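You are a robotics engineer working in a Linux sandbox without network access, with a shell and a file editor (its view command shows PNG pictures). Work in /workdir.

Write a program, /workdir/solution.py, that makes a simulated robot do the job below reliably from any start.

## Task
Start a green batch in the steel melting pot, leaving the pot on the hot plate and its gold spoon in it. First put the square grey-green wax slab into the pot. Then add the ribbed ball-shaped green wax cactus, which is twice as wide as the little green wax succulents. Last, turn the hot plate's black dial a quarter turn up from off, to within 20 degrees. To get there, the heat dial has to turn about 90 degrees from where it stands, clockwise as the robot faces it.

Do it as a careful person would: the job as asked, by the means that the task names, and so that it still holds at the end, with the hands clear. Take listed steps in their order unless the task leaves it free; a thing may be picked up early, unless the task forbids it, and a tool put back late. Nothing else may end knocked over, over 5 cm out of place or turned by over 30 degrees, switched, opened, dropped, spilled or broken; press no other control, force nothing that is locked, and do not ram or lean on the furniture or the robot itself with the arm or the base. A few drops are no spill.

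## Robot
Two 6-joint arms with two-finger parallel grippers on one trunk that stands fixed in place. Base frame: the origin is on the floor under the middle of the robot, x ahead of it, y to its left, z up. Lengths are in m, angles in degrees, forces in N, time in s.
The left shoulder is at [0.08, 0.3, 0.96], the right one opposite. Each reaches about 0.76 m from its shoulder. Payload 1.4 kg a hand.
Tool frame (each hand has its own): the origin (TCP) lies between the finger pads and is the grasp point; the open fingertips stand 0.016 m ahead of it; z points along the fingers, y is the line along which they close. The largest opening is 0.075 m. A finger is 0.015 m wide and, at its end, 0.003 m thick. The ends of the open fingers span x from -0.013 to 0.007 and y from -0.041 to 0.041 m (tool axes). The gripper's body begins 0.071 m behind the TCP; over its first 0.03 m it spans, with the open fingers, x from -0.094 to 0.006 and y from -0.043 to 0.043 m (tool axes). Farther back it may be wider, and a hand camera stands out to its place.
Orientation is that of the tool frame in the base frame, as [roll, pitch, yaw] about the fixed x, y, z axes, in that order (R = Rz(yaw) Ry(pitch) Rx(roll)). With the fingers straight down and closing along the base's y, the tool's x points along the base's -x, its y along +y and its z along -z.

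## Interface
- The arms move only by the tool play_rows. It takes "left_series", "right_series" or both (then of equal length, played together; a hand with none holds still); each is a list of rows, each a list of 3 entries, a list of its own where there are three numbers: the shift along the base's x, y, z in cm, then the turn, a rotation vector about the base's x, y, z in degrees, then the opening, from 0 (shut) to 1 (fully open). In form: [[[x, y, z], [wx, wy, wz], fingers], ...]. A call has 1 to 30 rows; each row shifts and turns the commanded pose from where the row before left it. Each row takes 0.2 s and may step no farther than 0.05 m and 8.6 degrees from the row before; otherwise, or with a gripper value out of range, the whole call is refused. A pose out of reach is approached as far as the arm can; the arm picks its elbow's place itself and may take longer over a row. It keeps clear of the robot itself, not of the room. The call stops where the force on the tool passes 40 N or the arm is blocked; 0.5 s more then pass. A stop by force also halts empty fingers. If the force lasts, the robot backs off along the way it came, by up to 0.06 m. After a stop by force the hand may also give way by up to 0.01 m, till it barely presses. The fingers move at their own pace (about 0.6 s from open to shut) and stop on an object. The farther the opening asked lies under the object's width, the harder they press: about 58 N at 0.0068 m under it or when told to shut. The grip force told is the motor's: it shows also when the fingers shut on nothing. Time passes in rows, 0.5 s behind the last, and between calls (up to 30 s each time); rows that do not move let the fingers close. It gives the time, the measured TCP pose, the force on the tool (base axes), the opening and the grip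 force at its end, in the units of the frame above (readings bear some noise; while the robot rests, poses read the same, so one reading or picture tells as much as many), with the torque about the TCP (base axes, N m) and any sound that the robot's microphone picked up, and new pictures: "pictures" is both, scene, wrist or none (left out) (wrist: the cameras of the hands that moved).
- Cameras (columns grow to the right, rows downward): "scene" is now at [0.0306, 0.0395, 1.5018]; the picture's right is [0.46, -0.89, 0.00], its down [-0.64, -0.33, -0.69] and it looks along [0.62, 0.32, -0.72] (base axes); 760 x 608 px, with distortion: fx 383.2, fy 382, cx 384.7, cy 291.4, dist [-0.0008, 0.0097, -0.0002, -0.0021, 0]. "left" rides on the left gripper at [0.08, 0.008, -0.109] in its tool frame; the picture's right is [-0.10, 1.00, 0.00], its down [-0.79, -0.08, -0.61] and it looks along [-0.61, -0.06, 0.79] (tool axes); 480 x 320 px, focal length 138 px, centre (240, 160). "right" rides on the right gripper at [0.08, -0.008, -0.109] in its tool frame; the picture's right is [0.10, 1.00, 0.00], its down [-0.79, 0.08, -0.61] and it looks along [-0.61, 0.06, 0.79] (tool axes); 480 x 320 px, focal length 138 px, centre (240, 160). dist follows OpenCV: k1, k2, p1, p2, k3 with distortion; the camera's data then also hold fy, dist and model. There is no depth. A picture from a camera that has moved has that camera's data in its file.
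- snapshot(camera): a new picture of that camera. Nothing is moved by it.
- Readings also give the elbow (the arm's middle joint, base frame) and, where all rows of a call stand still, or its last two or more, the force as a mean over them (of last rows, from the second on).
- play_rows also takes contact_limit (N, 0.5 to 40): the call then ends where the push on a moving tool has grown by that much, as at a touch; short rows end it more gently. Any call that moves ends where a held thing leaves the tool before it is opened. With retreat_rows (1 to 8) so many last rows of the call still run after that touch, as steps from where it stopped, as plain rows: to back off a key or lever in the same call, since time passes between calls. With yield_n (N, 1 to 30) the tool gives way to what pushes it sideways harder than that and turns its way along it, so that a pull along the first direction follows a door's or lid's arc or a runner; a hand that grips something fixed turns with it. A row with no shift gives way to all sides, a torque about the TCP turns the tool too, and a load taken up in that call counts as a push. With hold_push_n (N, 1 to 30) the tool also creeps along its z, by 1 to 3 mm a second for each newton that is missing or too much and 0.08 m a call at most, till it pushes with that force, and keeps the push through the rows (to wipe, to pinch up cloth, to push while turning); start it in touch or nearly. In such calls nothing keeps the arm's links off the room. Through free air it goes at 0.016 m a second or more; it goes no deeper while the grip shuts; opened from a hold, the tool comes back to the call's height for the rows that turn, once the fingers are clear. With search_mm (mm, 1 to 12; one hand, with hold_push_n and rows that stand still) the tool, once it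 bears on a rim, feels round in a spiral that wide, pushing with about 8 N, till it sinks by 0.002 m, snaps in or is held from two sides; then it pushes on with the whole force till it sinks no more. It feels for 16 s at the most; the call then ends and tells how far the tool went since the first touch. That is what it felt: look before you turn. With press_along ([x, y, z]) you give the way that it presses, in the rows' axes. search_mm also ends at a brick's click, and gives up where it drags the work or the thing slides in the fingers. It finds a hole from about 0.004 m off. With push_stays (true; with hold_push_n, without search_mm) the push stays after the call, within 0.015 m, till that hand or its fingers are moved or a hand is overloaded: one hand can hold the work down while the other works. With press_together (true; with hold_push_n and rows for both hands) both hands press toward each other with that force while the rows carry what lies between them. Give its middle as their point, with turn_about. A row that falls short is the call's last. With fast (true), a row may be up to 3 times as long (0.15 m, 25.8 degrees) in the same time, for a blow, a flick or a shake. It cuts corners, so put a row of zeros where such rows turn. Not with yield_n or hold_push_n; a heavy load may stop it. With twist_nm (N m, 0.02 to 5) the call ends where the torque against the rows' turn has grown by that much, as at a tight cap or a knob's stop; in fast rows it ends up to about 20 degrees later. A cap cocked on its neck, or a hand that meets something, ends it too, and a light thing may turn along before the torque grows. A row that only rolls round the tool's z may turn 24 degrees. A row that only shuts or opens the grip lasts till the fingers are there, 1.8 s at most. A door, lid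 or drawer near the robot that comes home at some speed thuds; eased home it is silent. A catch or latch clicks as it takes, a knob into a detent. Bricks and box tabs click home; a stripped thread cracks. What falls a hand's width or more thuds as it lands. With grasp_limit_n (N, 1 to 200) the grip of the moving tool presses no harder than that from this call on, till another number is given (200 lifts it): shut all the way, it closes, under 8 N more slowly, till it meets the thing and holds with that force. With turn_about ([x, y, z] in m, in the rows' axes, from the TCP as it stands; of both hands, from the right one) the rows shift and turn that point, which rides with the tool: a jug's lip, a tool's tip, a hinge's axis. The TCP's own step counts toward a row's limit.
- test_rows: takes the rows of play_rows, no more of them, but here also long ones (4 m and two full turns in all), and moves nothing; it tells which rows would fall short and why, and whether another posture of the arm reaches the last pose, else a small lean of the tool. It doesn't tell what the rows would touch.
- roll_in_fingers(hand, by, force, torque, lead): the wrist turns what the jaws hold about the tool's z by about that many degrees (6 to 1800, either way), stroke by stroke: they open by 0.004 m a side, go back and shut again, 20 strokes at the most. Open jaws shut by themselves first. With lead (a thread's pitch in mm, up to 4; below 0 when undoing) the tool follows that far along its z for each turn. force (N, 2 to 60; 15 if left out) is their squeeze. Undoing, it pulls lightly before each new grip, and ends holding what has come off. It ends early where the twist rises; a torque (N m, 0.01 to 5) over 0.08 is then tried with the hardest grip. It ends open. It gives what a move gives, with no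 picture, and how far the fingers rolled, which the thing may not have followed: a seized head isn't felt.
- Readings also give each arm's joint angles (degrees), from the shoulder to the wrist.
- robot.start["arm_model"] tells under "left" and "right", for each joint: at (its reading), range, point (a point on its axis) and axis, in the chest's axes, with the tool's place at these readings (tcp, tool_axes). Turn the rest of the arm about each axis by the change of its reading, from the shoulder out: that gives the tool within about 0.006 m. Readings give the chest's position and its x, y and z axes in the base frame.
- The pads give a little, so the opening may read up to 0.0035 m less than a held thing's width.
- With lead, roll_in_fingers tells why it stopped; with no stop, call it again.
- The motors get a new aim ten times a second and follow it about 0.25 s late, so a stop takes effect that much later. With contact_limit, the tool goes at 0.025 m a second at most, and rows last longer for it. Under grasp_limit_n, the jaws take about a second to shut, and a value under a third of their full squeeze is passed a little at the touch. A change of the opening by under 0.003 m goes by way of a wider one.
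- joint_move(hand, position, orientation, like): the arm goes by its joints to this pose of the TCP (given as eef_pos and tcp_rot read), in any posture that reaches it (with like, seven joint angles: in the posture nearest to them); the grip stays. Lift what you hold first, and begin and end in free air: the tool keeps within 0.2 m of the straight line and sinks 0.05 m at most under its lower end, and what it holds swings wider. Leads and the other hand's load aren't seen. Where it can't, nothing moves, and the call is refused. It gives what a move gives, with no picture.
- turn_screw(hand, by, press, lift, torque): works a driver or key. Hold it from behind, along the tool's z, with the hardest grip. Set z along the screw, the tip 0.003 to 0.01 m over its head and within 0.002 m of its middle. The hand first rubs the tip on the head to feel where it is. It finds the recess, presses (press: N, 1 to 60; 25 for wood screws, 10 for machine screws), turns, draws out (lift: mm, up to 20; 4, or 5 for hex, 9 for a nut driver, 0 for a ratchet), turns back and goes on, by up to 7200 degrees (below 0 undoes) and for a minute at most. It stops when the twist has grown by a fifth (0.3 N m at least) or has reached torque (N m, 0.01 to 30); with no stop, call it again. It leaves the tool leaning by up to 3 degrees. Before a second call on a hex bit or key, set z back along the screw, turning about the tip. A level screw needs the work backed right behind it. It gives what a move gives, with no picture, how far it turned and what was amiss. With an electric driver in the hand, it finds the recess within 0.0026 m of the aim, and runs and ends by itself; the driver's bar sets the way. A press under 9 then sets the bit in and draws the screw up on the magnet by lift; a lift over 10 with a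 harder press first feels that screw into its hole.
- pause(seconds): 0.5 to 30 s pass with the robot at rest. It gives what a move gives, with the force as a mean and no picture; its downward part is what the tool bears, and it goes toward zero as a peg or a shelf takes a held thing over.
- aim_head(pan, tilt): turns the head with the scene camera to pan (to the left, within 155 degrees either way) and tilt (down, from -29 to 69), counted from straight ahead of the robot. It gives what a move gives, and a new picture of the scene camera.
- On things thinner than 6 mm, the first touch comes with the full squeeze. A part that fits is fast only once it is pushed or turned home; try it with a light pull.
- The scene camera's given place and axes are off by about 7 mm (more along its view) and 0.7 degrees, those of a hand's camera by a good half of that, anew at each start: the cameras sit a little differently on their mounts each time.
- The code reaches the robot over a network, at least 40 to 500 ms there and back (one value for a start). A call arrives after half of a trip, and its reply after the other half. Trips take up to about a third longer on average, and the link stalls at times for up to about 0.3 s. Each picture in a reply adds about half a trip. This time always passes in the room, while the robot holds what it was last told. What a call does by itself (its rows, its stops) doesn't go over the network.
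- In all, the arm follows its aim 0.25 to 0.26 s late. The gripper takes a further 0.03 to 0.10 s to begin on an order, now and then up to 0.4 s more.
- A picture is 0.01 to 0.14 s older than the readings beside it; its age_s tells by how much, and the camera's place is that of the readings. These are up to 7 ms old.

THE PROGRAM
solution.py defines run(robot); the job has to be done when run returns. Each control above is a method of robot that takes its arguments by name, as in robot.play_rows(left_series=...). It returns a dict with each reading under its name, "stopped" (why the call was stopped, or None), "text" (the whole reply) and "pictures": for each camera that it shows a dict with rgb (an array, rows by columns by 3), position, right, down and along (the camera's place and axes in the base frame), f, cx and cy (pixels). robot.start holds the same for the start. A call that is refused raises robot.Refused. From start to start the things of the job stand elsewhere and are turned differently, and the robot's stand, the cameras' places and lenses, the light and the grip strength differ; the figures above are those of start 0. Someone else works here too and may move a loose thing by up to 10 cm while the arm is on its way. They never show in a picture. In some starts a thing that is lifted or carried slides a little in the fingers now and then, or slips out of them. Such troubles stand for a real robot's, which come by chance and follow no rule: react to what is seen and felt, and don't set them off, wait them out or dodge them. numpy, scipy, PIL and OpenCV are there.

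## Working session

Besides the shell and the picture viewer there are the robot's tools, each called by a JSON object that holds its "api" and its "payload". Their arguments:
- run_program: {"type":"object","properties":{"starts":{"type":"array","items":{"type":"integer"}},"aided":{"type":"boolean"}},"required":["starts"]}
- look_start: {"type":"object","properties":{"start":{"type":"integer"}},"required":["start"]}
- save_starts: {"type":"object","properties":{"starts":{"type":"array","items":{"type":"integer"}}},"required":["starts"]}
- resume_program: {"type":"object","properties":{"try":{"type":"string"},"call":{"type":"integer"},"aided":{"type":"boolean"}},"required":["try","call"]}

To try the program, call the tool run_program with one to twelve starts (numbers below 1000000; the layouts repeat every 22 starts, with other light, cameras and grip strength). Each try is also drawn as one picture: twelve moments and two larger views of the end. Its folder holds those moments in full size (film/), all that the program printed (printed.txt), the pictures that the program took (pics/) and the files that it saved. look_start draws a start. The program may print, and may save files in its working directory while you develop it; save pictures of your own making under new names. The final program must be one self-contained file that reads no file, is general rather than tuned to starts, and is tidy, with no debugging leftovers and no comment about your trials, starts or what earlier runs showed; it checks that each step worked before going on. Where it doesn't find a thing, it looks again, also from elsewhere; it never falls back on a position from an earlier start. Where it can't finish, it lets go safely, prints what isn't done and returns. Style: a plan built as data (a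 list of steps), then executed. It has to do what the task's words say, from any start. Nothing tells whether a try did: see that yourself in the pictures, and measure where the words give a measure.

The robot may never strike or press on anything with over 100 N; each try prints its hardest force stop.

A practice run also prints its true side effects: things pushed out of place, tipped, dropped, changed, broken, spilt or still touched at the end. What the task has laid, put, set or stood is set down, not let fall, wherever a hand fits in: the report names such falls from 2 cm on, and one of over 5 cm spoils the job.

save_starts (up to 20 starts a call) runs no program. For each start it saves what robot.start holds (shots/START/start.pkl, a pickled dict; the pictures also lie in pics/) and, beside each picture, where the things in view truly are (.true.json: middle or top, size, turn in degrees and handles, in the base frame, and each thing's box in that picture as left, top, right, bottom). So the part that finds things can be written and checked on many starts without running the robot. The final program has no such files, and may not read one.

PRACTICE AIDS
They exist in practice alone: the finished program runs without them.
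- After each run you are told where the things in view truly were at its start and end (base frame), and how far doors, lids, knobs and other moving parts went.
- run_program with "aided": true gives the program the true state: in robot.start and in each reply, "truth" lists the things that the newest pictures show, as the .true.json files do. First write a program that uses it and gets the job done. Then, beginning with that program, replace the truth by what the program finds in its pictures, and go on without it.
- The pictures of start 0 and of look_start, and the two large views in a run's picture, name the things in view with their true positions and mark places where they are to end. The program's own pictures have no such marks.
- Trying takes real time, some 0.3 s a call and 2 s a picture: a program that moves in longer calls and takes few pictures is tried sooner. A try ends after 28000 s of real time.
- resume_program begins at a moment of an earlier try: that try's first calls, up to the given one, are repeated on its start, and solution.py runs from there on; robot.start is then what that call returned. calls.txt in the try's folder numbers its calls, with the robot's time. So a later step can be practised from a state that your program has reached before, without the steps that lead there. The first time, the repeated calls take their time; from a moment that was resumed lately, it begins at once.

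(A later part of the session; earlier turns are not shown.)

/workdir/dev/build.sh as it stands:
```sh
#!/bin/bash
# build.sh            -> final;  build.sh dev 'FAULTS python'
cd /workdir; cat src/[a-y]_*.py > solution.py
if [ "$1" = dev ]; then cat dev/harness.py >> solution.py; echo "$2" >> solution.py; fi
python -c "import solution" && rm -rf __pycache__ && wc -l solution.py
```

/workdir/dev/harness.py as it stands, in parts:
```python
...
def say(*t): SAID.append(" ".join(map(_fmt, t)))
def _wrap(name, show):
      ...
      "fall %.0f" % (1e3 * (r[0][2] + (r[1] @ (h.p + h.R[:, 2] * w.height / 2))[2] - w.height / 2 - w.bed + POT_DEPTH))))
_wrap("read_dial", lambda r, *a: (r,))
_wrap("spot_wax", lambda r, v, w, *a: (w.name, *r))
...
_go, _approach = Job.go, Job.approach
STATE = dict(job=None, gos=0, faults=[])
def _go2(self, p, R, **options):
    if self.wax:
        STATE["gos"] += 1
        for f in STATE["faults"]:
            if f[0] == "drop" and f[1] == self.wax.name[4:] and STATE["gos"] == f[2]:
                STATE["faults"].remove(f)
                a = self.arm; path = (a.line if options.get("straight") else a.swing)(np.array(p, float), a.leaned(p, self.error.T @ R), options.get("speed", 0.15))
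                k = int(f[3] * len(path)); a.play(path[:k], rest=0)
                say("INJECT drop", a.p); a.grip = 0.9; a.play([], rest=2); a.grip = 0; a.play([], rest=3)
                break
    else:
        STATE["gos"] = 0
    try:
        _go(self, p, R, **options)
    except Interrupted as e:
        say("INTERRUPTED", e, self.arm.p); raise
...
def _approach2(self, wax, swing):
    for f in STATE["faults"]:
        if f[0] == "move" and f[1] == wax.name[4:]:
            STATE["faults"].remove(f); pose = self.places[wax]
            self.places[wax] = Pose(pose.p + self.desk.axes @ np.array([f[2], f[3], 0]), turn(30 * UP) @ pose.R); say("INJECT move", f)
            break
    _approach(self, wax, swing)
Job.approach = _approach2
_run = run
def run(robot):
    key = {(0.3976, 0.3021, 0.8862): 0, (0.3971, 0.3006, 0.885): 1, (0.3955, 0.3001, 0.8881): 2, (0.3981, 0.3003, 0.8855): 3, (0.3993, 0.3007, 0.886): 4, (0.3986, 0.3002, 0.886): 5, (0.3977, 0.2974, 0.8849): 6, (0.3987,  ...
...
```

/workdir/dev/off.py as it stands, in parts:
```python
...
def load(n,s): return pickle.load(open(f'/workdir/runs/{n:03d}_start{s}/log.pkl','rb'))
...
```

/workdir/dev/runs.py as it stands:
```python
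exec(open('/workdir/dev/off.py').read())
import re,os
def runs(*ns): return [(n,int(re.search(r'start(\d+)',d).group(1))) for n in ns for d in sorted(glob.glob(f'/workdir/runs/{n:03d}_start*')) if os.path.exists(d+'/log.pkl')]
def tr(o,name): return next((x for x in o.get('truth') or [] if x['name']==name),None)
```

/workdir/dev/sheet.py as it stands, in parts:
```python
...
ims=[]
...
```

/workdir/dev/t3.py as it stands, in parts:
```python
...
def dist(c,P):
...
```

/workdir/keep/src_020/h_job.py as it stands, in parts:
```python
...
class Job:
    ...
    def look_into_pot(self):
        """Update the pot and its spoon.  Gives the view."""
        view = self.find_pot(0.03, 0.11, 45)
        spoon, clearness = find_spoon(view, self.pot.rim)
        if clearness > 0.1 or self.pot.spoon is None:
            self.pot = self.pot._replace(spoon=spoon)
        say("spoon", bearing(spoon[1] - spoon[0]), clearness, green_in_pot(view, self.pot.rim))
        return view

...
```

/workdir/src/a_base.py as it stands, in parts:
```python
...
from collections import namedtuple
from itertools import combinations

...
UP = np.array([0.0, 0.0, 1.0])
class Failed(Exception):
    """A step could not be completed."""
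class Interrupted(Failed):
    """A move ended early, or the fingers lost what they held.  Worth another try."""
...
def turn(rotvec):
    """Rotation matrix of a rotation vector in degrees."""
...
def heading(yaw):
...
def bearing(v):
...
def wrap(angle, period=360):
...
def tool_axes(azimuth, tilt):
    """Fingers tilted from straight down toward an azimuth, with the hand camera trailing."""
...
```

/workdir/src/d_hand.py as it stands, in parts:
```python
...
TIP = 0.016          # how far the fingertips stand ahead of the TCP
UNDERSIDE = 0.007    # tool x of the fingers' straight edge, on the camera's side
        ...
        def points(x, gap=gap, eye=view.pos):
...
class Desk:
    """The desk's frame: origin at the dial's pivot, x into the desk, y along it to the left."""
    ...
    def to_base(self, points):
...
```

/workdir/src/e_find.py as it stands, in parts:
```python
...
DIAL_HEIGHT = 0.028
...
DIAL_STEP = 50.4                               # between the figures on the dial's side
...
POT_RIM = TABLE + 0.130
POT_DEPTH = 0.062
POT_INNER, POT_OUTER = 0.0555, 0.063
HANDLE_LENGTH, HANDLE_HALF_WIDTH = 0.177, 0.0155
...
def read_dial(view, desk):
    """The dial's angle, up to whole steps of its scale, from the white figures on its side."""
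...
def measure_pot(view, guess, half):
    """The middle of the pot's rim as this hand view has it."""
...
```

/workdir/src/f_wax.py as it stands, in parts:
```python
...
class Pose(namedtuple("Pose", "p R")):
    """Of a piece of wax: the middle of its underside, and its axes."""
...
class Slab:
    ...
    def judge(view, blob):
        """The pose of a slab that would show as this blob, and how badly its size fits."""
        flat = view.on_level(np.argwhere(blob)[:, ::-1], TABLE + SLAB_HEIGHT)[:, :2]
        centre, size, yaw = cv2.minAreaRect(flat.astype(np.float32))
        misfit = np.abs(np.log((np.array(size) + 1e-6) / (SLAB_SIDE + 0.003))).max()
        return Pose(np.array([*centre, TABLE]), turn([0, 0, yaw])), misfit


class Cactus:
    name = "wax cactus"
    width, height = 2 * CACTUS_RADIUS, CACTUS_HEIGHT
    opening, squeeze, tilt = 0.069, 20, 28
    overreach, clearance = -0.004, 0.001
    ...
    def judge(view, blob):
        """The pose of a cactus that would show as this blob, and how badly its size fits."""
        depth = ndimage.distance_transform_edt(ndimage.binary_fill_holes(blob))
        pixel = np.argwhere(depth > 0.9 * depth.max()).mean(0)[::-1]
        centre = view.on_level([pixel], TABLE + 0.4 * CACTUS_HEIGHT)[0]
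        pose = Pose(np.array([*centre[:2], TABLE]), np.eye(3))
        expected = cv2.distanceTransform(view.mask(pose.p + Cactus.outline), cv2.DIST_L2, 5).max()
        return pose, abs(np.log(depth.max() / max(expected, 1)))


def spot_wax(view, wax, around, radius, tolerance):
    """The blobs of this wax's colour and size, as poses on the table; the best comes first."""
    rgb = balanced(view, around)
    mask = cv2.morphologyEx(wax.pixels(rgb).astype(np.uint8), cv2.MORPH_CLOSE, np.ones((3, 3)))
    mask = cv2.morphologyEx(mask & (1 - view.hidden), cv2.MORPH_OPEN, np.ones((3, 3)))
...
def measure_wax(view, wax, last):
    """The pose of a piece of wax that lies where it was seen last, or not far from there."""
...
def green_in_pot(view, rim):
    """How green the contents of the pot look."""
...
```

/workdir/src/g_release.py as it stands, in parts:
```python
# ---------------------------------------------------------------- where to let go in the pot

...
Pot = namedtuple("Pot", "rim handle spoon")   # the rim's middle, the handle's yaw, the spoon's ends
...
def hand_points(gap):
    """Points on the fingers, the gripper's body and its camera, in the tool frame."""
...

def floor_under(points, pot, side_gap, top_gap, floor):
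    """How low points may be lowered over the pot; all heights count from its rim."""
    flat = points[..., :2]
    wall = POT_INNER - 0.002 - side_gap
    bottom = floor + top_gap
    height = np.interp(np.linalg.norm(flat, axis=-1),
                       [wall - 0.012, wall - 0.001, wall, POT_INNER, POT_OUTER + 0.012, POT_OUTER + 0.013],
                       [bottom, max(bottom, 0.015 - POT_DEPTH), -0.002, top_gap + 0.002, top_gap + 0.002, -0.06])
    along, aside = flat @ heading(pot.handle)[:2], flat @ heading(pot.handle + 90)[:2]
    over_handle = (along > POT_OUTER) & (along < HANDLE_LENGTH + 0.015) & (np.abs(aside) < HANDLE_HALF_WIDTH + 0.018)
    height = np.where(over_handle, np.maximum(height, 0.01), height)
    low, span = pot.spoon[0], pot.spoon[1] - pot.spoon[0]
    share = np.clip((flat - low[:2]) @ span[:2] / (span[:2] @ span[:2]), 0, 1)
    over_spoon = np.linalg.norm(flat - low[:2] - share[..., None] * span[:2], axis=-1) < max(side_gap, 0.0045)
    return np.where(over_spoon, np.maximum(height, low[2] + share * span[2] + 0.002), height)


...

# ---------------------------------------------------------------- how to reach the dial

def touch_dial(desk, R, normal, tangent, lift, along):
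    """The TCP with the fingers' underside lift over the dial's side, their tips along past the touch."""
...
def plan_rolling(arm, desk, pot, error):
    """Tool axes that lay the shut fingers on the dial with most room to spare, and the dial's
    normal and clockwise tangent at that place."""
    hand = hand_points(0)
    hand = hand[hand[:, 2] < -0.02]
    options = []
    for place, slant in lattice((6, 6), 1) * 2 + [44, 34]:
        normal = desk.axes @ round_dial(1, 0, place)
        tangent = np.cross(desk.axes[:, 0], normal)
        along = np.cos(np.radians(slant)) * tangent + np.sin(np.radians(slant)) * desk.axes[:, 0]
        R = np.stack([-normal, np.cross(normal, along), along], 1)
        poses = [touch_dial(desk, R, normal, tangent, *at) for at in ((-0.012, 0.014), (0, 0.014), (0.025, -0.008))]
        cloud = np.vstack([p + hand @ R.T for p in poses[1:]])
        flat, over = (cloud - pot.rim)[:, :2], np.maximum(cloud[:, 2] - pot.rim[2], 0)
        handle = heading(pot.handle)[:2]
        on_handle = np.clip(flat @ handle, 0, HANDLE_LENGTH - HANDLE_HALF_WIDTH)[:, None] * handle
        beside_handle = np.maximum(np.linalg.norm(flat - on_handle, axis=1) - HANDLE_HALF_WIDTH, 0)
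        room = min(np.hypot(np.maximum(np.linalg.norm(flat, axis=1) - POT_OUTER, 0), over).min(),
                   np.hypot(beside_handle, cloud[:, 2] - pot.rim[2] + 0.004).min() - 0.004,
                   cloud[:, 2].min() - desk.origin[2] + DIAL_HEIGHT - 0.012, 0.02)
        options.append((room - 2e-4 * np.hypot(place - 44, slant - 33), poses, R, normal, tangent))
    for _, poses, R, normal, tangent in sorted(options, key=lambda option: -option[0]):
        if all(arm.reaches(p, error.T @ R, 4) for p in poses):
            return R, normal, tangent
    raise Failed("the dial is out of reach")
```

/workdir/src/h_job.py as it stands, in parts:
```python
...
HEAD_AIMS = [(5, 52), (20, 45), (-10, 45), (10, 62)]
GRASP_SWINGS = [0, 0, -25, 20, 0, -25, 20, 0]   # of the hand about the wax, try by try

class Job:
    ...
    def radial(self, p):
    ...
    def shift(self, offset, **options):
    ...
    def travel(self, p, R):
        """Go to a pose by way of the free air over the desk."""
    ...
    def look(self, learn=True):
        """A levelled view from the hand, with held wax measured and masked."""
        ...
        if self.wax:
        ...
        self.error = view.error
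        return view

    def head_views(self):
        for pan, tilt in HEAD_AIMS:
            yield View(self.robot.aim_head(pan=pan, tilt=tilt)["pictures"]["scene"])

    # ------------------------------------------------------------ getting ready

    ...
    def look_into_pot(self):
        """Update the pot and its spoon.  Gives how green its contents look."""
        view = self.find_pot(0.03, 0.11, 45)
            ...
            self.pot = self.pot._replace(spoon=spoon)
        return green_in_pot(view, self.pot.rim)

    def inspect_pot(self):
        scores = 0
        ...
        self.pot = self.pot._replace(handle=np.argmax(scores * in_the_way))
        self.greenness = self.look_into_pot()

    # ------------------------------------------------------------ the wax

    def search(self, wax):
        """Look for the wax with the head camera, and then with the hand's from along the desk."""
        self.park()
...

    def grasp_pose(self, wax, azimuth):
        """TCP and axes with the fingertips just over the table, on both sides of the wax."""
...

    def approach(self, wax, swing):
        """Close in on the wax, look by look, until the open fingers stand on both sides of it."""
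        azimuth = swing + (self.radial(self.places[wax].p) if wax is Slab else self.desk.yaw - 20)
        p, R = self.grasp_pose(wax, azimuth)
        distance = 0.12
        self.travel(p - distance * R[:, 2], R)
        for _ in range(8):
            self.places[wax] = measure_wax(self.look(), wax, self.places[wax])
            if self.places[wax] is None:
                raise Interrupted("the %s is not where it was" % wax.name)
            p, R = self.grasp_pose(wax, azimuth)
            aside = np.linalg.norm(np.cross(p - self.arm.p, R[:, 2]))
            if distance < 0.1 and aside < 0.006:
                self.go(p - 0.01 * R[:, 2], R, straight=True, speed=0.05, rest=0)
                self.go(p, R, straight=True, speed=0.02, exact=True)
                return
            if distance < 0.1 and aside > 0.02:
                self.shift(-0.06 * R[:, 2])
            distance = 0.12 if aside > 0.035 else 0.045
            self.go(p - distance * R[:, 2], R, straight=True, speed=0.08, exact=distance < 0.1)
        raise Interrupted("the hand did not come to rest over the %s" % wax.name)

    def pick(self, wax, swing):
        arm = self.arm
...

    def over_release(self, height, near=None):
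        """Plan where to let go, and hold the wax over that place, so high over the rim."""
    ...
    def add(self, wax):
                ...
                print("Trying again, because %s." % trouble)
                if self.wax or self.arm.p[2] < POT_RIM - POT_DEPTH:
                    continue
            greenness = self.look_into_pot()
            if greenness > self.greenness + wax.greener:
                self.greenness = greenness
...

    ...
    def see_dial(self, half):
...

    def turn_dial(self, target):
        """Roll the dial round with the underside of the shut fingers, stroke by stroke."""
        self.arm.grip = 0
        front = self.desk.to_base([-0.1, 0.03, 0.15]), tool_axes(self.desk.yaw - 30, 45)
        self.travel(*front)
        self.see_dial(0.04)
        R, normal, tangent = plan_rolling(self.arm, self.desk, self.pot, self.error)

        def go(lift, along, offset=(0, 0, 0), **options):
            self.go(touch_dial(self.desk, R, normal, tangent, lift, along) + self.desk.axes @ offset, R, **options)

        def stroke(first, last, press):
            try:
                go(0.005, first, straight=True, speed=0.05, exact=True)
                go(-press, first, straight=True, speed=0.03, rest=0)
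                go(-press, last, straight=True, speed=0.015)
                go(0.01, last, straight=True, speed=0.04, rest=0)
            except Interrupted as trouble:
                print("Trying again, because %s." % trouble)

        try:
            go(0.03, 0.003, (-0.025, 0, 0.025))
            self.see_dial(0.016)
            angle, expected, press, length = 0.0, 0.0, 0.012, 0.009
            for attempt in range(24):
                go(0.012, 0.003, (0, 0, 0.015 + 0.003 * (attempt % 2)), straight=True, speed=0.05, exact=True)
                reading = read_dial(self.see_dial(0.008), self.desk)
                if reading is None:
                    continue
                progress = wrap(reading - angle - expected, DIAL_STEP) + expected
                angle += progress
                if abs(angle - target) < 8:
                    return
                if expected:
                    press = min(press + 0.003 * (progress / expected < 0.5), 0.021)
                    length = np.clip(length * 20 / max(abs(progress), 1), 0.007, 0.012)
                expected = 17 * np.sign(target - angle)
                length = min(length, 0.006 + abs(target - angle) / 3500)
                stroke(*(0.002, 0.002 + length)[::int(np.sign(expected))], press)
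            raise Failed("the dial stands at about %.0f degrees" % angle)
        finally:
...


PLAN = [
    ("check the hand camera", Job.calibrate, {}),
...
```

```bash
cd /workdir && python - <<'E'
f='src/h_job.py';s=open(f).read()
def sub(a,b):
    global s
    assert s.count(a)==1,a;s=s.replace(a,b)
sub('GRASP_SWINGS = [0, 0, -25, 20, 0, -25, 20, 0]   # of the hand about the wax, try by try',
    'GRASP_SWINGS = [0, 0, 20, 0, 20, 0, 20, 0]   # of the hand about the wax, attempt by attempt')
sub('''        """Update the pot and its spoon.  Gives how green its contents look."""''','''        """Update the pot and its spoon.  Gives the view."""''')
sub('''        return green_in_pot(view, self.pot.rim)

    def inspect_pot''','''        return view

    def measure_green(self):
        view = self.look_into_pot()
        return green_in_pot(view, self.pot.rim)

    def inspect_pot''')
sub('self.greenness = self.look_into_pot()','self.greenness = self.measure_green()')
sub('''        self.look_into_pot()
        _, R = self.over_release(0.04)
        rim = measure_pot(self.look(), self.pot.rim, 0.012)
        if rim is not None:
            self.pot = self.pot._replace(rim=rim)
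''','''        for height in (0.04, 0.055):
            self.look_into_pot()
            _, R = self.over_release(height)
            rim = measure_pot(self.look(), self.pot.rim, 0.012)
            if rim is not None:
                self.pot = self.pot._replace(rim=rim)
                break
''')
sub('''                if self.wax or self.arm.p[2] < POT_RIM - POT_DEPTH:
                    continue
            greenness = self.look_into_pot()
''','''                if self.wax or self.places[wax]:
                    continue
            greenness = self.measure_green()
''')
a=s.index('    def turn_dial');b=s.index('PLAN = [')
s=s[:a]+'''    def turn_dial(self, target):
        """Roll the dial round with the underside of the shut fingers, reading it after each stroke."""
        self.arm.grip = 0
        front = self.desk.to_base([-0.1, 0.03, 0.15]), tool_axes(self.desk.yaw - 30, 45)
        self.travel(*front)
        self.see_dial(0.04)
        R, normal, tangent = plan_rolling(self.arm, self.desk, self.pot, self.error)

        def go(lift, along, offset=(0, 0, 0), **options):
            self.go(touch_dial(self.desk, R, normal, tangent, lift, along) + self.desk.axes @ offset, R, **options)

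        def read(raised):
            go(0.012, 0.003, (0, 0, raised), straight=True, speed=0.05, exact=True)
            return read_dial(self.see_dial(0.008), self.desk)

        def stroke(first, last, press):
            go(0.005, first, straight=True, speed=0.05, exact=True)
            go(-press, first, straight=True, speed=0.03, rest=0)
            go(-press, last, straight=True, speed=0.015)
            go(0.01, last, straight=True, speed=0.04, rest=0)

        def roll():
            angle, expected, press, length = 0.0, 0.0, 0.012, 0.009
            for attempt in range(24):
                try:
                    reading = read(0.015 + 0.003 * (attempt % 2))
                    if reading is None:
                        continue
                    progress = wrap(reading - angle - expected, DIAL_STEP) + expected
                    angle += progress
                    if abs(angle - target) < 8:
                        return
                    if expected:
                        press = min(press + 0.003 * (progress / expected < 0.5), 0.021)
                        length = np.clip(length * 20 / max(abs(progress), 1), 0.007, 0.012)
                    expected = 17 * np.sign(target - angle)
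                    length = min(length, 0.006 + abs(target - angle) / 3500)
                    stroke(*(0.002, 0.002 + length)[::int(np.sign(expected))], press)
                except Interrupted as trouble:
                    print("Trying again, because %s." % trouble)
            raise Failed("the dial stands at about %.0f degrees" % angle)

        try:
            go(0.03, 0.003, (-0.025, 0, 0.025))
            self.see_dial(0.016)
            roll()
        finally:
            go(0.03, 0.003, (-0.025, 0, 0.025), straight=True, speed=0.06, rest=0)
            self.go(*front)


'''+s[b:]
open(f,'w').write(s)
f='dev/harness.py';s=open(f).read()
sub('''    _approach(self, wax, swing)
''','''    for f in STATE["faults"]:
        if f[0] == "swing" and f[1] == wax.name[4:]: swing = f[2]
    _approach(self, wax, swing)
    for f in STATE["faults"]:
        if f[0] == "miss" and f[1] == wax.name[4:]:
            STATE["faults"].remove(f); self.shift(0.035 * UP); say("INJECT miss")
            break
''')
sub('''_run = run
''','''_spot = spot_wax
def spot_wax(view, wax, *a):
    if view.dist.any() and ("blind", wax.name[4:]) in STATE["faults"]:
        return []
    return _spot(view, wax, *a)
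_run = run
''')
open(f,'w').write(s)
E
dev/build.sh dev 'FAULTS={7:[("miss","slab"),("swing","cactus",20),("miss","cactus")],8:[("blind","slab"),("blind","cactus")],9:[("drop","slab",4,.55),("drop","cactus",4,.55)],10:[("drop","slab",5,.5),("drop","cactus",3,1.0)]}'
```

```text
1399 solution.py
```

{"api": "run_program", "payload": {"starts": [7,8,9,10], "aided": true}}

```text
start 7: the program ran to its end; ended at 244 s after 171 calls; force stops 0; side effects: none; picture: runs/024_start7/film.png
truly, at the start (base frame, m): grey-green wax slab middle [0.438, 0.085, 0.759], turned -45.0 degrees; steel melting pot middle [0.656, 0.212, 0.849], turned -43.0 degrees; green wax cactus middle [0.44, 0.448, 0.764], turned -37.0 degrees; heat dial middle [0.645, 0.103, 0.778], turned to 0.0 degrees (shut 0.0, open 252.0); pink heart mould middle [0.371, 0.384, 0.756], turned -42.0 degrees; lime wax heart middle [0.514, 0.379, 0.803], turned 122.0 degrees; rose-shaped wax succulent middle [0.508, 0.342, 0.759], turned -45.0 degrees; sage wax heart middle [0.546, 0.359, 0.803], turned 144.0 degrees; tulip glass of lime hearts middle [0.513, 0.387, 0.777], turned 6.0 degrees; pointed wax succulent middle [0.531, 0.321, 0.758], turned -45.0 degrees; sage wax heart middle [0.557, 0.352, 0.801], turned -144.0 degrees; flat daisy mould middle [0.519, 0.221, 0.755], turned -32.0 degrees; tulip glass of sage hearts middle [0.556, 0.362, 0.777], turned -11.0 degrees; orange daisy glass candle middle [0.499, 0.436, 0.771], turned -45.0 degrees; plump-leaved wax succulent middle [0.562, 0.31, 0.757], turned -45.0 degrees; bead-leaved wax succulent middle [0.586, 0.294, 0.757], turned -45.0 degrees
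truly, at the end (base frame, m): steel melting pot middle [0.655, 0.212, 0.849], turned -42.0 degrees; green wax cactus middle [0.681, 0.188, 0.853], turned -101.0 degrees; heat dial middle [0.645, 0.103, 0.778], turned to 88.0 degrees (shut 0.0, open 252.0); white tissue middle [0.586, -0.203, 0.794], its own corners [[0.549, -0.227, 0.772], [0.582, -0.244, 0.779], [0.629, -0.181, 0.784], [0.599, -0.171, 0.763]], 47% lying open; gloves box middle [0.555, -0.457, 0.752], turned -34.0 degrees; steel weighing dish middle [0.407, 0.704, 1.01], turned -45.0 degrees; seven-cup succulent mould middle [0.229, 0.494, 0.836], turned -35.0 degrees; power strip middle [0.654, -0.266, 0.767], turned -62.0 degrees; blue silicone tub middle [0.306, 0.582, 0.838], turned -45.0 degrees; cotton wicks box middle [0.649, -0.274, 0.737], turned -37.0 degrees; dye chips box middle [0.596, -0.495, 0.791], turned -56.0 degrees; tool case lid middle [0.282, 0.529, 0.815], turned to -0.0 degrees (shut 0.0, open 100.0); hot plate plug middle [0.675, -0.241, 0.794], turned -62.0 degrees; white tool case middle [0.281, 0.529, 0.778], turned -45.0 degrees; kitchen scale tare button middle [0.12, 0.572, 0.769], slid to -0.0 (shut 0.0, open 0.002); plain white heart tealight middle [0.391, 0.527, 0.764], turned -45.0 degrees
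truly, parts that move: heat dial turns from 0 (shut) to 252 (open) degrees: 0 at the start, 0 to 88 on the way, 88 at the end; tool case lid turns from 0 (shut) to 100 (open) degrees: -0 at the start, -0 to -0 on the way, -0 at the end; kitchen scale tare button slides from 0 (shut) to 2 (open) mm: -0 at the start, -0 to -0 on the way, -0 at the end
Trying again, because the fingers missed the wax slab.
Trying again, because the fingers missed the wax cactus.
Done.

start 8: the program ran to its end; ended at 251 s after 144 calls; force stops 0; side effects: none; picture: runs/024_start8/film.png
truly, at the start (base frame, m): grey-green wax slab middle [0.474, 0.049, 0.759], turned -45.0 degrees; steel melting pot middle [0.691, 0.177, 0.849], turned -43.0 degrees; green wax cactus middle [0.476, 0.412, 0.764], turned -37.0 degrees; heat dial middle [0.68, 0.067, 0.778], turned to 0.0 degrees (shut 0.0, open 252.0); pink heart mould middle [0.407, 0.349, 0.756], turned -42.0 degrees; lime wax heart middle [0.537, 0.349, 0.81], turned -156.0 degrees; ochre wax heart middle [0.508, 0.364, 0.754], turned 155.0 degrees; lime wax heart middle [0.549, 0.365, 0.808], turned 72.0 degrees; tulip glass of lime hearts middle [0.548, 0.352, 0.777], turned 6.0 degrees; rose-shaped wax succulent middle [0.544, 0.307, 0.759], turned -45.0 degrees; sage wax heart middle [0.581, 0.324, 0.803], turned 144.0 degrees; orange daisy glass candle middle [0.534, 0.401, 0.771], turned -45.0 degrees; seven-cup succulent mould middle [0.264, 0.458, 0.836], turned -35.0 degrees; pointed wax succulent middle [0.566, 0.285, 0.758], turned -45.0 degrees; tool case lid middle [0.317, 0.493, 0.815], turned to -0.0 degrees (shut 0.0, open 100.0); black plastic spacer middle [0.449, 0.467, 0.753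], turned -129.0 degrees
truly, at the end (base frame, m): grey-green wax slab middle [0.715, 0.152, 0.829], turned -26.0 degrees; steel melting pot middle [0.691, 0.178, 0.849], turned -44.0 degrees; green wax cactus middle [0.716, 0.154, 0.853], turned -76.0 degrees; heat dial middle [0.68, 0.067, 0.778], turned to 85.7 degrees (shut 0.0, open 252.0); white tissue middle [0.621, -0.238, 0.794], its own corners [[0.585, -0.262, 0.772], [0.617, -0.28, 0.779], [0.664, -0.216, 0.784], [0.634, -0.207, 0.763]], 47% lying open; vanilla oil bottle middle [0.354, 0.721, 1.018], turned -135.0 degrees; steel weighing dish middle [0.442, 0.668, 1.01], turned -45.0 degrees; gloves box middle [0.591, -0.492, 0.752], turned -34.0 degrees; power strip middle [0.69, -0.301, 0.767], turned -62.0 degrees; seven-cup succulent mould middle [0.264, 0.458, 0.836], turned -35.0 degrees; cotton wicks box middle [0.684, -0.31, 0.737], turned -37.0 degrees; blue silicone tub middle [0.342, 0.547, 0.838], turned -45.0 degrees; hot plate plug middle [0.711, -0.276, 0.794], turned -62.0 degrees; tool case lid middle [0.317, 0.493, 0.815], turned to -0.0 degrees (shut 0.0, open 100.0); dye chips box middle [0.631, -0.53, 0.791], turned -56.0 degrees; red power switch middle [0.745, -0.272, 0.785], turned to 11.0 degrees (shut -11.0, open 11.0)
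truly, parts that move: heat dial turns from 0 (shut) to 252 (open) degrees: 0 at the start, 0 to 85.7 on the way, 85.7 at the end; tool case lid turns from 0 (shut) to 100 (open) degrees: -0 at the start, -0 to -0 on the way, -0 at the end; red power switch turns from -11 (shut) to 11 (open) degrees: 11 at the start, 11 to 11 on the way, 11 at the end; kitchen scale tare button slides from 0 (shut) to 2 (open) mm: -0 at the start, -0 to -0 on the way, -0 at the end
Done.

start 9: the program ran to its end; ended at 348 s after 197 calls; force stops 0; side effects: none; picture: runs/024_start9/film.png
truly, at the start (base frame, m): grey-green wax slab middle [0.474, 0.049, 0.759], turned -45.0 degrees; steel melting pot middle [0.691, 0.177, 0.849], turned -43.0 degrees; green wax cactus middle [0.476, 0.412, 0.764], turned -37.0 degrees; heat dial middle [0.68, 0.067, 0.778], turned to 0.0 degrees (shut 0.0, open 252.0); pink heart mould middle [0.407, 0.349, 0.756], turned -42.0 degrees; lime wax heart middle [0.537, 0.349, 0.81], turned -156.0 degrees; ochre wax heart middle [0.508, 0.364, 0.754], turned 155.0 degrees; lime wax heart middle [0.549, 0.365, 0.808], turned 72.0 degrees; rose-shaped wax succulent middle [0.544, 0.307, 0.759], turned -45.0 degrees; tulip glass of lime hearts middle [0.548, 0.352, 0.777], turned 6.0 degrees; sage wax heart middle [0.581, 0.324, 0.803], turned 144.0 degrees; pointed wax succulent middle [0.566, 0.285, 0.758], turned -45.0 degrees; seven-cup succulent mould middle [0.264, 0.458, 0.836], turned -35.0 degrees; black plastic spacer middle [0.449, 0.467, 0.753], turned -129.0 degrees; tool case lid middle [0.317, 0.493, 0.815], turned to -0.0 degrees (shut 0.0, open 100.0); tulip glass of sage hearts middle [0.592, 0.326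, 0.777], turned -11.0 degrees
truly, at the end (base frame, m): grey-green wax slab middle [0.737, 0.155, 0.829], turned -115.0 degrees; steel melting pot middle [0.713, 0.182, 0.849], turned -46.0 degrees; green wax cactus middle [0.76, 0.161, 0.853], turned 86.0 degrees; heat dial middle [0.68, 0.067, 0.778], turned to 89.0 degrees (shut 0.0, open 252.0); vanilla oil bottle cap middle [0.354, 0.721, 1.055], turned -135.0 degrees; white tissue middle [0.621, -0.238, 0.794], its own corners [[0.585, -0.262, 0.772], [0.617, -0.28, 0.779], [0.664, -0.216, 0.784], [0.634, -0.207, 0.763]], 47% lying open; vanilla oil bottle middle [0.354, 0.721, 1.018], turned -135.0 degrees; steel weighing dish middle [0.442, 0.668, 1.01], turned -45.0 degrees; gloves box middle [0.591, -0.492, 0.752], turned -34.0 degrees; seven-cup succulent mould middle [0.264, 0.458, 0.836], turned -35.0 degrees; power strip middle [0.69, -0.301, 0.767], turned -62.0 degrees; blue silicone tub middle [0.342, 0.547, 0.838], turned -45.0 degrees; cotton wicks box middle [0.684, -0.31, 0.737], turned -37.0 degrees; hot plate plug middle [0.711, -0.276, 0.794], turned -62.0 degrees; tool case lid middle [0.317, 0.493, 0.815], turned to -0.0 degrees (shut 0.0, open 100.0); dye chips box middle [0.631, -0.53, 0.791], turned -56.0 degrees
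truly, parts that move: heat dial turns from 0 (shut) to 252 (open) degrees: 0 at the start, 0 to 89 on the way, 89 at the end; tool case lid turns from 0 (shut) to 100 (open) degrees: -0 at the start, -0 to -0 on the way, -0 at the end; red power switch turns from -11 (shut) to 11 (open) degrees: 11 at the start, 11 to 11 on the way, 11 at the end
Trying again, because the wax slab slipped out.
Trying again, because the wax cactus slipped out.
Done.

start 10: the program ran to its end; ended at 247 s after 157 calls; force stops 0; side effects: wax slab was dropped, not set down; grey-green wax slab was let fall 13 cm into its place; picture: runs/024_start10/film.png
truly, at the start (base frame, m): grey-green wax slab middle [0.438, 0.085, 0.759], turned -45.0 degrees; steel melting pot middle [0.656, 0.212, 0.849], turned -43.0 degrees; green wax cactus middle [0.44, 0.448, 0.764], turned -37.0 degrees; heat dial middle [0.645, 0.103, 0.778], turned to 0.0 degrees (shut 0.0, open 252.0); pink heart mould middle [0.371, 0.384, 0.756], turned -42.0 degrees; rose-shaped wax succulent middle [0.508, 0.342, 0.759], turned -45.0 degrees; sage wax heart middle [0.546, 0.359, 0.803], turned 144.0 degrees; ochre wax heart middle [0.472, 0.399, 0.754], turned 155.0 degrees; tulip glass of lime hearts middle [0.513, 0.387, 0.777], turned 6.0 degrees; pointed wax succulent middle [0.531, 0.321, 0.758], turned -45.0 degrees; sage wax heart middle [0.557, 0.352, 0.801], turned -144.0 degrees; flat daisy mould middle [0.519, 0.221, 0.755], turned -32.0 degrees; tulip glass of sage hearts middle [0.556, 0.362, 0.777], turned -11.0 degrees; orange daisy glass candle middle [0.499, 0.436, 0.771], turned -45.0 degrees; plump-leaved wax succulent middle [0.562, 0.31, 0.757], turned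 -45.0 degrees; bead-leaved wax succulent middle [0.586, 0.294, 0.757], turned -45.0 degrees
truly, at the end (base frame, m): grey-green wax slab middle [0.687, 0.185, 0.829], turned -11.0 degrees; steel melting pot middle [0.656, 0.212, 0.849], turned -43.0 degrees; green wax cactus middle [0.685, 0.185, 0.853], turned -79.0 degrees; heat dial middle [0.645, 0.103, 0.778], turned to 87.6 degrees (shut 0.0, open 252.0); white tissue middle [0.586, -0.203, 0.794], its own corners [[0.549, -0.227, 0.772], [0.582, -0.244, 0.779], [0.629, -0.181, 0.784], [0.599, -0.171, 0.763]], 47% lying open; gloves box middle [0.555, -0.457, 0.752], turned -34.0 degrees; steel weighing dish middle [0.407, 0.704, 1.01], turned -45.0 degrees; power strip middle [0.654, -0.266, 0.767], turned -62.0 degrees; dye chips box middle [0.596, -0.495, 0.791], turned -56.0 degrees; cotton wicks box middle [0.649, -0.274, 0.737], turned -37.0 degrees; hot plate plug middle [0.675, -0.241, 0.794], turned -62.0 degrees; seven-cup succulent mould middle [0.229, 0.494, 0.836], turned -35.0 degrees; blue silicone tub middle [0.306, 0.582, 0.838], turned -45.0 degrees; tool case lid middle [0.282, 0.529, 0.815], turned to -0.0 degrees (shut 0.0, open 100.0); red power switch middle [0.709, -0.237, 0.785], turned to 11.0 degrees (shut -11.0, open 11.0); white tool case middle [0.281, 0.529, 0.778], turned -45.0 degrees
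truly, parts that move: heat dial turns from 0 (shut) to 252 (open) degrees: 0 at the start, 0 to 87.6 on the way, 87.6 at the end; tool case lid turns from 0 (shut) to 100 (open) degrees: -0 at the start, -0 to -0 on the way, -0 at the end; red power switch turns from -11 (shut) to 11 (open) degrees: 11 at the start, 11 to 11 on the way, 11 at the end
Trying again, because the wax slab slipped out.
Trying again, because the wax cactus slipped out.
Done.
```

```bash
cd /workdir && for s in 9; do grep -E "^(start|INJ|INT|measure_wax|measure_pot|fit_wax|plan_rel|green|-- head|-- shot)" runs/024_start$s/say.txt | grep -v turn_dial | cut -c1-100 | awk '/^fit_wax/{printf " [%s %s]",$4,$5;next} /^measure_(wax|pot)|^green|^plan/{printf " => %s %s %s",$2,$4,$6;next} {printf "\n%s",$0}'; echo; done; python - <<'E'
exec(open('/workdir/dev/runs.py').read())
L=load(24,9)
for i,(t,o) in enumerate(L):
    if 'dial' in t: break
    print(i,t[-12:],*[(n[-6:],tr(o,n)['middle']) for n in ('steel melting pot','grey-green wax slab','green wax cactus') if tr(o,n)])
E
```

```text
start 9 [('drop', 'slab', 4, 0.55), ('drop', 'cactus', 4, 0.55)]
-- shot 0 calibrate t=8 [238,518,1129] gap 0.000
-- shot 1 calibrate t=10 [238,518,1129] gap 0.075
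-- head 2 5 52
-- shot 3 inspect_pot t=18 [582,175,970] gap 0.075 => [1,7,-4]  
-- shot 4 inspect_pot t=21 [633,172,1006] gap 0.075 => [6,1,-2]  
-- shot 5 inspect_pot/look_into_pot t=24 [698,158,990] gap 0.075 => [3,-2,-1]   => -0.097  
-- shot 6 pick/approach t=32 [485,38,889] gap 0.075 [[478,51,749] 2.000] [[478,51,749] 2.000] => [4,3,-1]  
-- shot 7 pick/approach t=38 [488,42,814] gap 0.075 [[477,50,749] 2.000] [[477,50,749] 2.000] => [-1,-1,0]  
-- shot 8 pick t=51 [476,46,870] gap 0.054
INJECT drop [605,88,954]
INTERRUPTED the wax slab slipped out [698,158,985]
-- shot 9 look_into_pot t=65 [699,158,985] gap 0.000 => [0,-1,0]   => -0.090  
-- head 10 5 52
-- shot 11 pick/approach t=83 [553,116,891] gap 0.075 [[540,115,743] 1.726] [[540,115,743] 1.726] => [-1,0,-7]  
-- shot 12 pick/approach t=86 [554,118,811] gap 0.075 [[539,116,745] 1.581] [[539,116,746] 1.581] => [-1,1,2]  
-- shot 13 pick t=103 [530,135,869] gap 0.053
-- shot 14 put_in_pot/look_into_pot t=109 [696,158,975] gap 0.053 => [0,0,0]   => [-4,2,-3] 56 26
-- shot 15 put_in_pot t=113 [723,153,965] gap 0.053 => [-1,-3,1]   => [-5,2,-3] 56 25
-- shot 16 look_into_pot t=130 [696,153,980] gap 0.063 => [0,1,0]   => 0.096  
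-- shot 17 pick/approach t=139 [424,382,874] gap 0.069 [[482,414,744] 1.827] [[481,414,745] 1.829] => [-1,7,-5]  
-- shot 18 pick/approach t=142 [456,402,804] gap 0.069 [[482,414,743] 1.700] [[481,414,743] 1.725] => [0,0,-1]  
-- shot 19 pick t=156 [433,392,863] gap 0.051
INJECT drop [594,301,972]
INTERRUPTED the wax cactus slipped out [696,153,987]
-- shot 20 look_into_pot t=173 [696,153,987] gap 0.000 => [1,-1,-1]   => 0.097  
-- head 21 5 52
-- shot 22 pick/approach t=191 [552,116,876] gap 0.069 [[607,150,757] 1.657] [[607,150,757] 1.678] => [-3,7,7]  
-- shot 23 pick/approach t=194 [581,138,817] gap 0.069 [[606,149,758] 1.525] [[606,149,758] 1.515] => [-1,-1,1]  
-- shot 24 pick t=211 [548,142,852] gap 0.049
-- shot 25 put_in_pot/look_into_pot t=216 [698,154,982] gap 0.047 => [21,6,0]   => [2,-1,-2] 65 26
-- shot 26 put_in_pot t=222 [750,153,934] gap 0.047 => [1,0,1]   => [2,1,-1] 65 28
-- shot 27 look_into_pot t=239 [720,160,978] gap 0.059 => [-2,-3,0]   => 0.390  Traceback (most recent call last):
  File "<stdin>", line 5, in <module>
KeyError: 'middle'
```

```bash
cd /workdir && python dev/sheet.py 24:9:10,11,12,13,21,22,23,24,25,26,27,28; grep measure_held runs/024_start9/say.txt; python - <<'E'
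exec(open('/workdir/dev/runs.py').read())
L=load(24,9);print(tr(L[22][1],'steel melting pot'));print(tr(L[24][1],'steel melting pot'));print(tr(L[23][1],'green wax cactus'))
E
```

```text
measure_held [16,0,19] 1
measure_held [16,-1,24] 18
measure_held [16,0,27] 2
measure_held [16,0,27] 1
measure_held [6,0,21] 6
measure_held None None
measure_held [-3,-1,20] 2
measure_held [-6,-2,24] 2
{'name': 'steel melting pot', 'centre': [0.691, 0.177, 0.849], 'size': [0.272, 0.127, 0.066], 'yaw': -43.0, 'tilt': 0, 'foot_top_z': [0.816, 0.882], 'handles': [[0.633, 0.23, 0.877]]}
{'name': 'steel melting pot', 'centre': [0.713, 0.182, 0.849], 'size': [0.272, 0.127, 0.066], 'yaw': -46.0, 'tilt': 0, 'foot_top_z': [0.816, 0.882], 'handles': [[0.659, 0.239, 0.877]]}
{'name': 'green wax cactus', 'centre': [0.6, 0.148, 0.765], 'size': [0.052, 0.052, 0.028], 'yaw': 110.0, 'tilt': 172, 'foot_top_z': [0.746, 0.784]}
```

View /tmp/a.png

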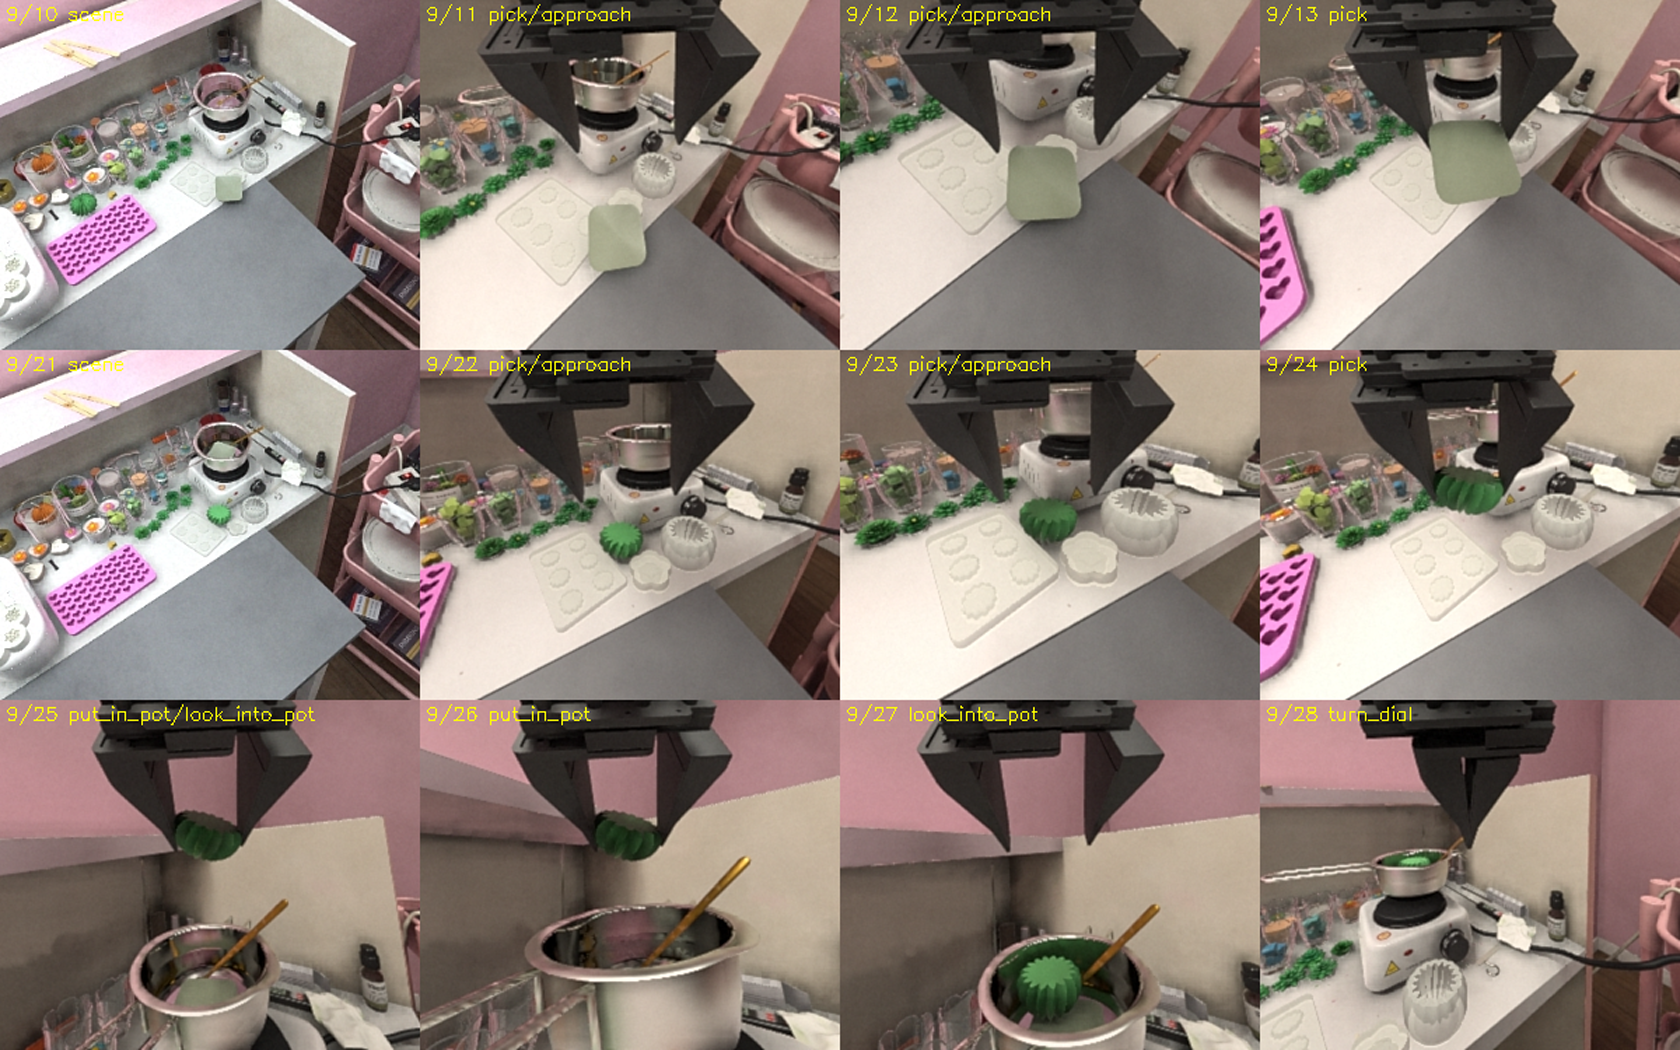

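```bash
cd /workdir && python - <<'E'
def edit(f,*pairs):
    s=open(f).read()
    for a,b in pairs:
        assert s.count(a)==1,a;s=s.replace(a,b)
    open(f,'w').write(s)
edit('src/g_release.py',
('# ---------------------------------------------------------------- where to let go in the pot','# ---------------------------------------------------------------- where the hand may go'),
('''def floor_under(''','''def room_round_pot(pot, points):
    """How far the points stay from the pot and its handle."""
    flat, up = (points - pot.rim)[:, :2], points[:, 2] - pot.rim[2]
    beside_pot = np.linalg.norm(flat, axis=1) - POT_OUTER
    handle = heading(pot.handle)[:2]
    on_handle = np.clip(flat @ handle, 0, HANDLE_LENGTH - HANDLE_HALF_WIDTH)[:, None] * handle
    beside_handle = np.maximum(np.linalg.norm(flat - on_handle, axis=1) - HANDLE_HALF_WIDTH, 0)
    return min(np.where(up > 0, np.hypot(np.maximum(beside_pot, 0), up), beside_pot).min(),
               np.hypot(beside_handle, up + 0.004).min() - 0.004)


Grasp = namedtuple("Grasp", "p R azimuth tilt")


def plan_grasp(pot, wax, pose, azimuth, tilt):
    """The hand's pose with the fingertips just over the table, on both sides of the wax.

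    It leaves this azimuth and tilt only to keep off the pot on its way in."""
    hand = hand_points(wax.opening)
    options = []
    for swing, lean in product((0, 30, -30, 60, -60), (tilt, 20, 28, 36)):
        facing = wax.facing(pose, azimuth + swing)
        R = tool_axes(facing, lean)
        p = pose.p + wax.overreach * heading(facing) + wax.clearance * UP - R @ [UNDERSIDE, 0, TIP]
        way_in = np.vstack([p - back * R[:, 2] + hand @ R.T for back in np.linspace(0, 0.12, 13)])
        merit = min(room_round_pot(pot, way_in), 0.015) - 1e-4 * (abs(facing - azimuth) + abs(lean - tilt))
        options.append((merit, Grasp(p, R, facing, lean)))
    return max(options, key=lambda option: option[0])[1]


def floor_under('''),
('''# ---------------------------------------------------------------- how to reach the dial

''',''),
('''        flat, over = (cloud - pot.rim)[:, :2], np.maximum(cloud[:, 2] - pot.rim[2], 0)
        handle = heading(pot.handle)[:2]
        on_handle = np.clip(flat @ handle, 0, HANDLE_LENGTH - HANDLE_HALF_WIDTH)[:, None] * handle
        beside_handle = np.maximum(np.linalg.norm(flat - on_handle, axis=1) - HANDLE_HALF_WIDTH, 0)
        room = min(np.hypot(np.maximum(np.linalg.norm(flat, axis=1) - POT_OUTER, 0), over).min(),
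                   np.hypot(beside_handle, cloud[:, 2] - pot.rim[2] + 0.004).min() - 0.004,
                   cloud[:, 2].min() - desk.origin[2] + DIAL_HEIGHT - 0.012, 0.02)
''','''        room = min(room_round_pot(pot, cloud), cloud[:, 2].min() - desk.origin[2] + DIAL_HEIGHT - 0.012, 0.02)
'''))
edit('src/a_base.py',('import combinations','import combinations, product'))
edit('src/f_wax.py',('''turn([0, 0, yaw])), misfit
''','''turn([0, 0, yaw])), misfit

    @staticmethod
    def facing(pose, azimuth):
        """The nearest azimuth from which the fingers close on two flat sides."""
        return azimuth + wrap(bearing(pose.R[:, 0]) - azimuth, 90)
'''),('''        return pose, abs(np.log(depth.max() / max(expected, 1)))
''','''        return pose, abs(np.log(depth.max() / max(expected, 1)))

    @staticmethod
    def facing(pose, azimuth):
        """Being round, it can be gripped from any side."""
        return azimuth
'''))
f='src/h_job.py';s=open(f).read()
a=s.index('    def grasp_pose');b=s.index('    def pick')
s=s[:a]+'''    def approach(self, wax, swing):
        """Close in on the wax, look by look, until the open fingers stand on both sides of it."""
        azimuth = swing + (self.radial(self.places[wax].p) if wax is Slab else self.desk.yaw - 20)
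        p, R, azimuth, tilt = plan_grasp(self.pot, wax, self.places[wax], azimuth, wax.tilt)
        distance = 0.12
        self.travel(p - distance * R[:, 2], R)
        for _ in range(8):
            self.places[wax] = measure_wax(self.look(), wax, self.places[wax])
            if self.places[wax] is None:
                raise Interrupted("the %s is not where it was" % wax.name)
            p, R, azimuth, tilt = plan_grasp(self.pot, wax, self.places[wax], azimuth, tilt)
            aside = np.linalg.norm(np.cross(p - self.arm.p, R[:, 2]))
            if distance < 0.1 and aside < 0.006:
                self.go(p - 0.01 * R[:, 2], R, straight=True, speed=0.05, rest=0)
                self.go(p, R, straight=True, speed=0.02, exact=True)
                return
            if distance < 0.1 and aside > 0.02:
                self.shift(-0.06 * R[:, 2])
            distance = 0.12 if aside > 0.035 else 0.045
            self.go(p - distance * R[:, 2], R, straight=True, speed=0.08, exact=distance < 0.1)
        raise Interrupted("the hand did not come to rest over the %s" % wax.name)

'''+s[b:]
open(f,'w').write(s)
edit('dev/harness.py',('_wrap("read_dial"','_wrap("plan_grasp", lambda r, *a: ("%.0f/%d" % r[2:],))\n_wrap("read_dial"'))
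E
sed -i 's/^from itertools import combinations$/from itertools import combinations, product/' src/a_base.py; python - <<'E'
exec(open('/workdir/dev/runs.py').read())
L=load(24,9);S=L[24][1]['state'];pot=Pot(*L[23][1]['state']['pot']);pose=Pose(*L[23][1]['state']['places']['wax cactus'])
def room(wax,p,R): return room_round_pot(pot,np.vstack([p-b*R[:,2]+hand_points(wax.opening)@R.T for b in np.linspace(0,.12,13)]))
R=tool_axes(25,28);print('as run: room',room(Cactus,pose.p-.004*heading(25.)-R@[UNDERSIDE,0,TIP],R))
g=plan_grasp(pot,Cactus,pose,25,28);print(g.azimuth,g.tilt,room(Cactus,g.p,g.R))
d=Desk(*S['desk'])
for wax in (Slab,Cactus):
  for x in (.09,.05,0,-.04,-.08,-.12,-.168):
    row=[]
    for y in (.39,.3,.25,.2,.15,.12,.06,0):
        p=d.to_base([x,y,-.028]);g=plan_grasp(pot,wax,Pose(p,turn([0,0,45.])),-25 if wax is Slab else 25,wax.tilt);row.append('%4d/%2d %3d'%(g.azimuth,g.tilt,min(99,1e3*room(wax,g.p,g.R))))
    print(wax.name,x,'\t',' |'.join(row))
E
```

```text
as run: room -0.005933871687112069
25 36 0.010428378046431002
wax slab 0.09 	  -45/ 0  81 | -45/20  25 | -45/36  10 | -45/20   0 | -45/36   1 | -45/36  -3 | -45/ 0 -39 | -45/ 0 -36
wax slab 0.05 	  -45/ 0  82 | -45/20  26 | -45/36   8 | -45/ 0  -3 | -45/28  -3 | -45/36  -6 | -45/ 0 -51 | -45/ 0 -37
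wax slab 0 	  -45/ 0  83 | -45/20  27 | -45/36   7 |  45/36   7 |  45/36   8 | -45/36  -5 | -45/ 0 -32 | -45/ 0 -32
wax slab -0.04 	  -45/ 0  94 | -45/ 0  33 | -45/ 0  32 | -45/ 0  29 | -45/20  14 | -45/36  15 | -45/ 0   3 |  45/36  10
wax slab -0.08 	  -45/ 0  99 | -45/ 0  72 | -45/ 0  72 | -45/ 0  57 | -45/ 0  35 | -45/ 0  32 | -45/ 0  39 | -45/ 0  36
wax slab -0.12 	  -45/ 0  99 | -45/ 0  99 | -45/ 0  99 | -45/ 0  91 | -45/ 0  74 | -45/ 0  72 | -45/ 0  77 | -45/ 0  75
wax slab -0.168 	  -45/ 0  99 | -45/ 0  99 | -45/ 0  99 | -45/ 0  99 | -45/ 0  99 | -45/ 0  99 | -45/ 0  99 | -45/ 0  99
wax cactus 0.09 	   25/28  99 |  25/28  42 | -35/36   9 |  25/28  -2 |  25/36  -2 | -35/36  -3 | -35/36 -48 |  -5/36 -34
wax cactus 0.05 	   25/28  99 |  25/28  29 |  -5/36  12 |  -5/36   2 |  25/28  -3 |  -5/36  -4 |  -5/36 -31 |  85/36 -30
wax cactus 0 	   25/28  99 |  25/28  45 |  25/28  21 |  25/36  25 |  55/36   9 |  25/36   0 |  25/36  -8 |  55/36 -10
wax cactus -0.04 	   25/28  99 |  25/28  76 |  25/28  58 |  25/28  43 |  25/28  26 |  25/28  26 |  25/36  29 |  55/36  24
wax cactus -0.08 	   25/28  99 |  25/28  99 |  25/28  97 |  25/28  79 |  25/28  65 |  25/28  66 |  25/28  48 |  25/28  27
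wax cactus -0.12 	   25/28  99 |  25/28  99 |  25/28  99 |  25/28  99 |  25/28  99 |  25/28  99 |  25/28  84 |  25/28  67
wax cactus -0.168 	   25/28  99 |  25/28  99 |  25/28  99 |  25/28  99 |  25/28  99 |  25/28  99 |  25/28  99 |  25/28  99
```

```bash
cd /workdir && dev/build.sh dev 'FAULTS={9:[("drop","slab",4,.55),("drop","cactus",4,.55)],11:[("drop","slab",4,.62),("drop","cactus",4,.5)],13:[("drop","slab",4,.7),("drop","cactus",4,.42)]}'
```

```text
1424 solution.py
```

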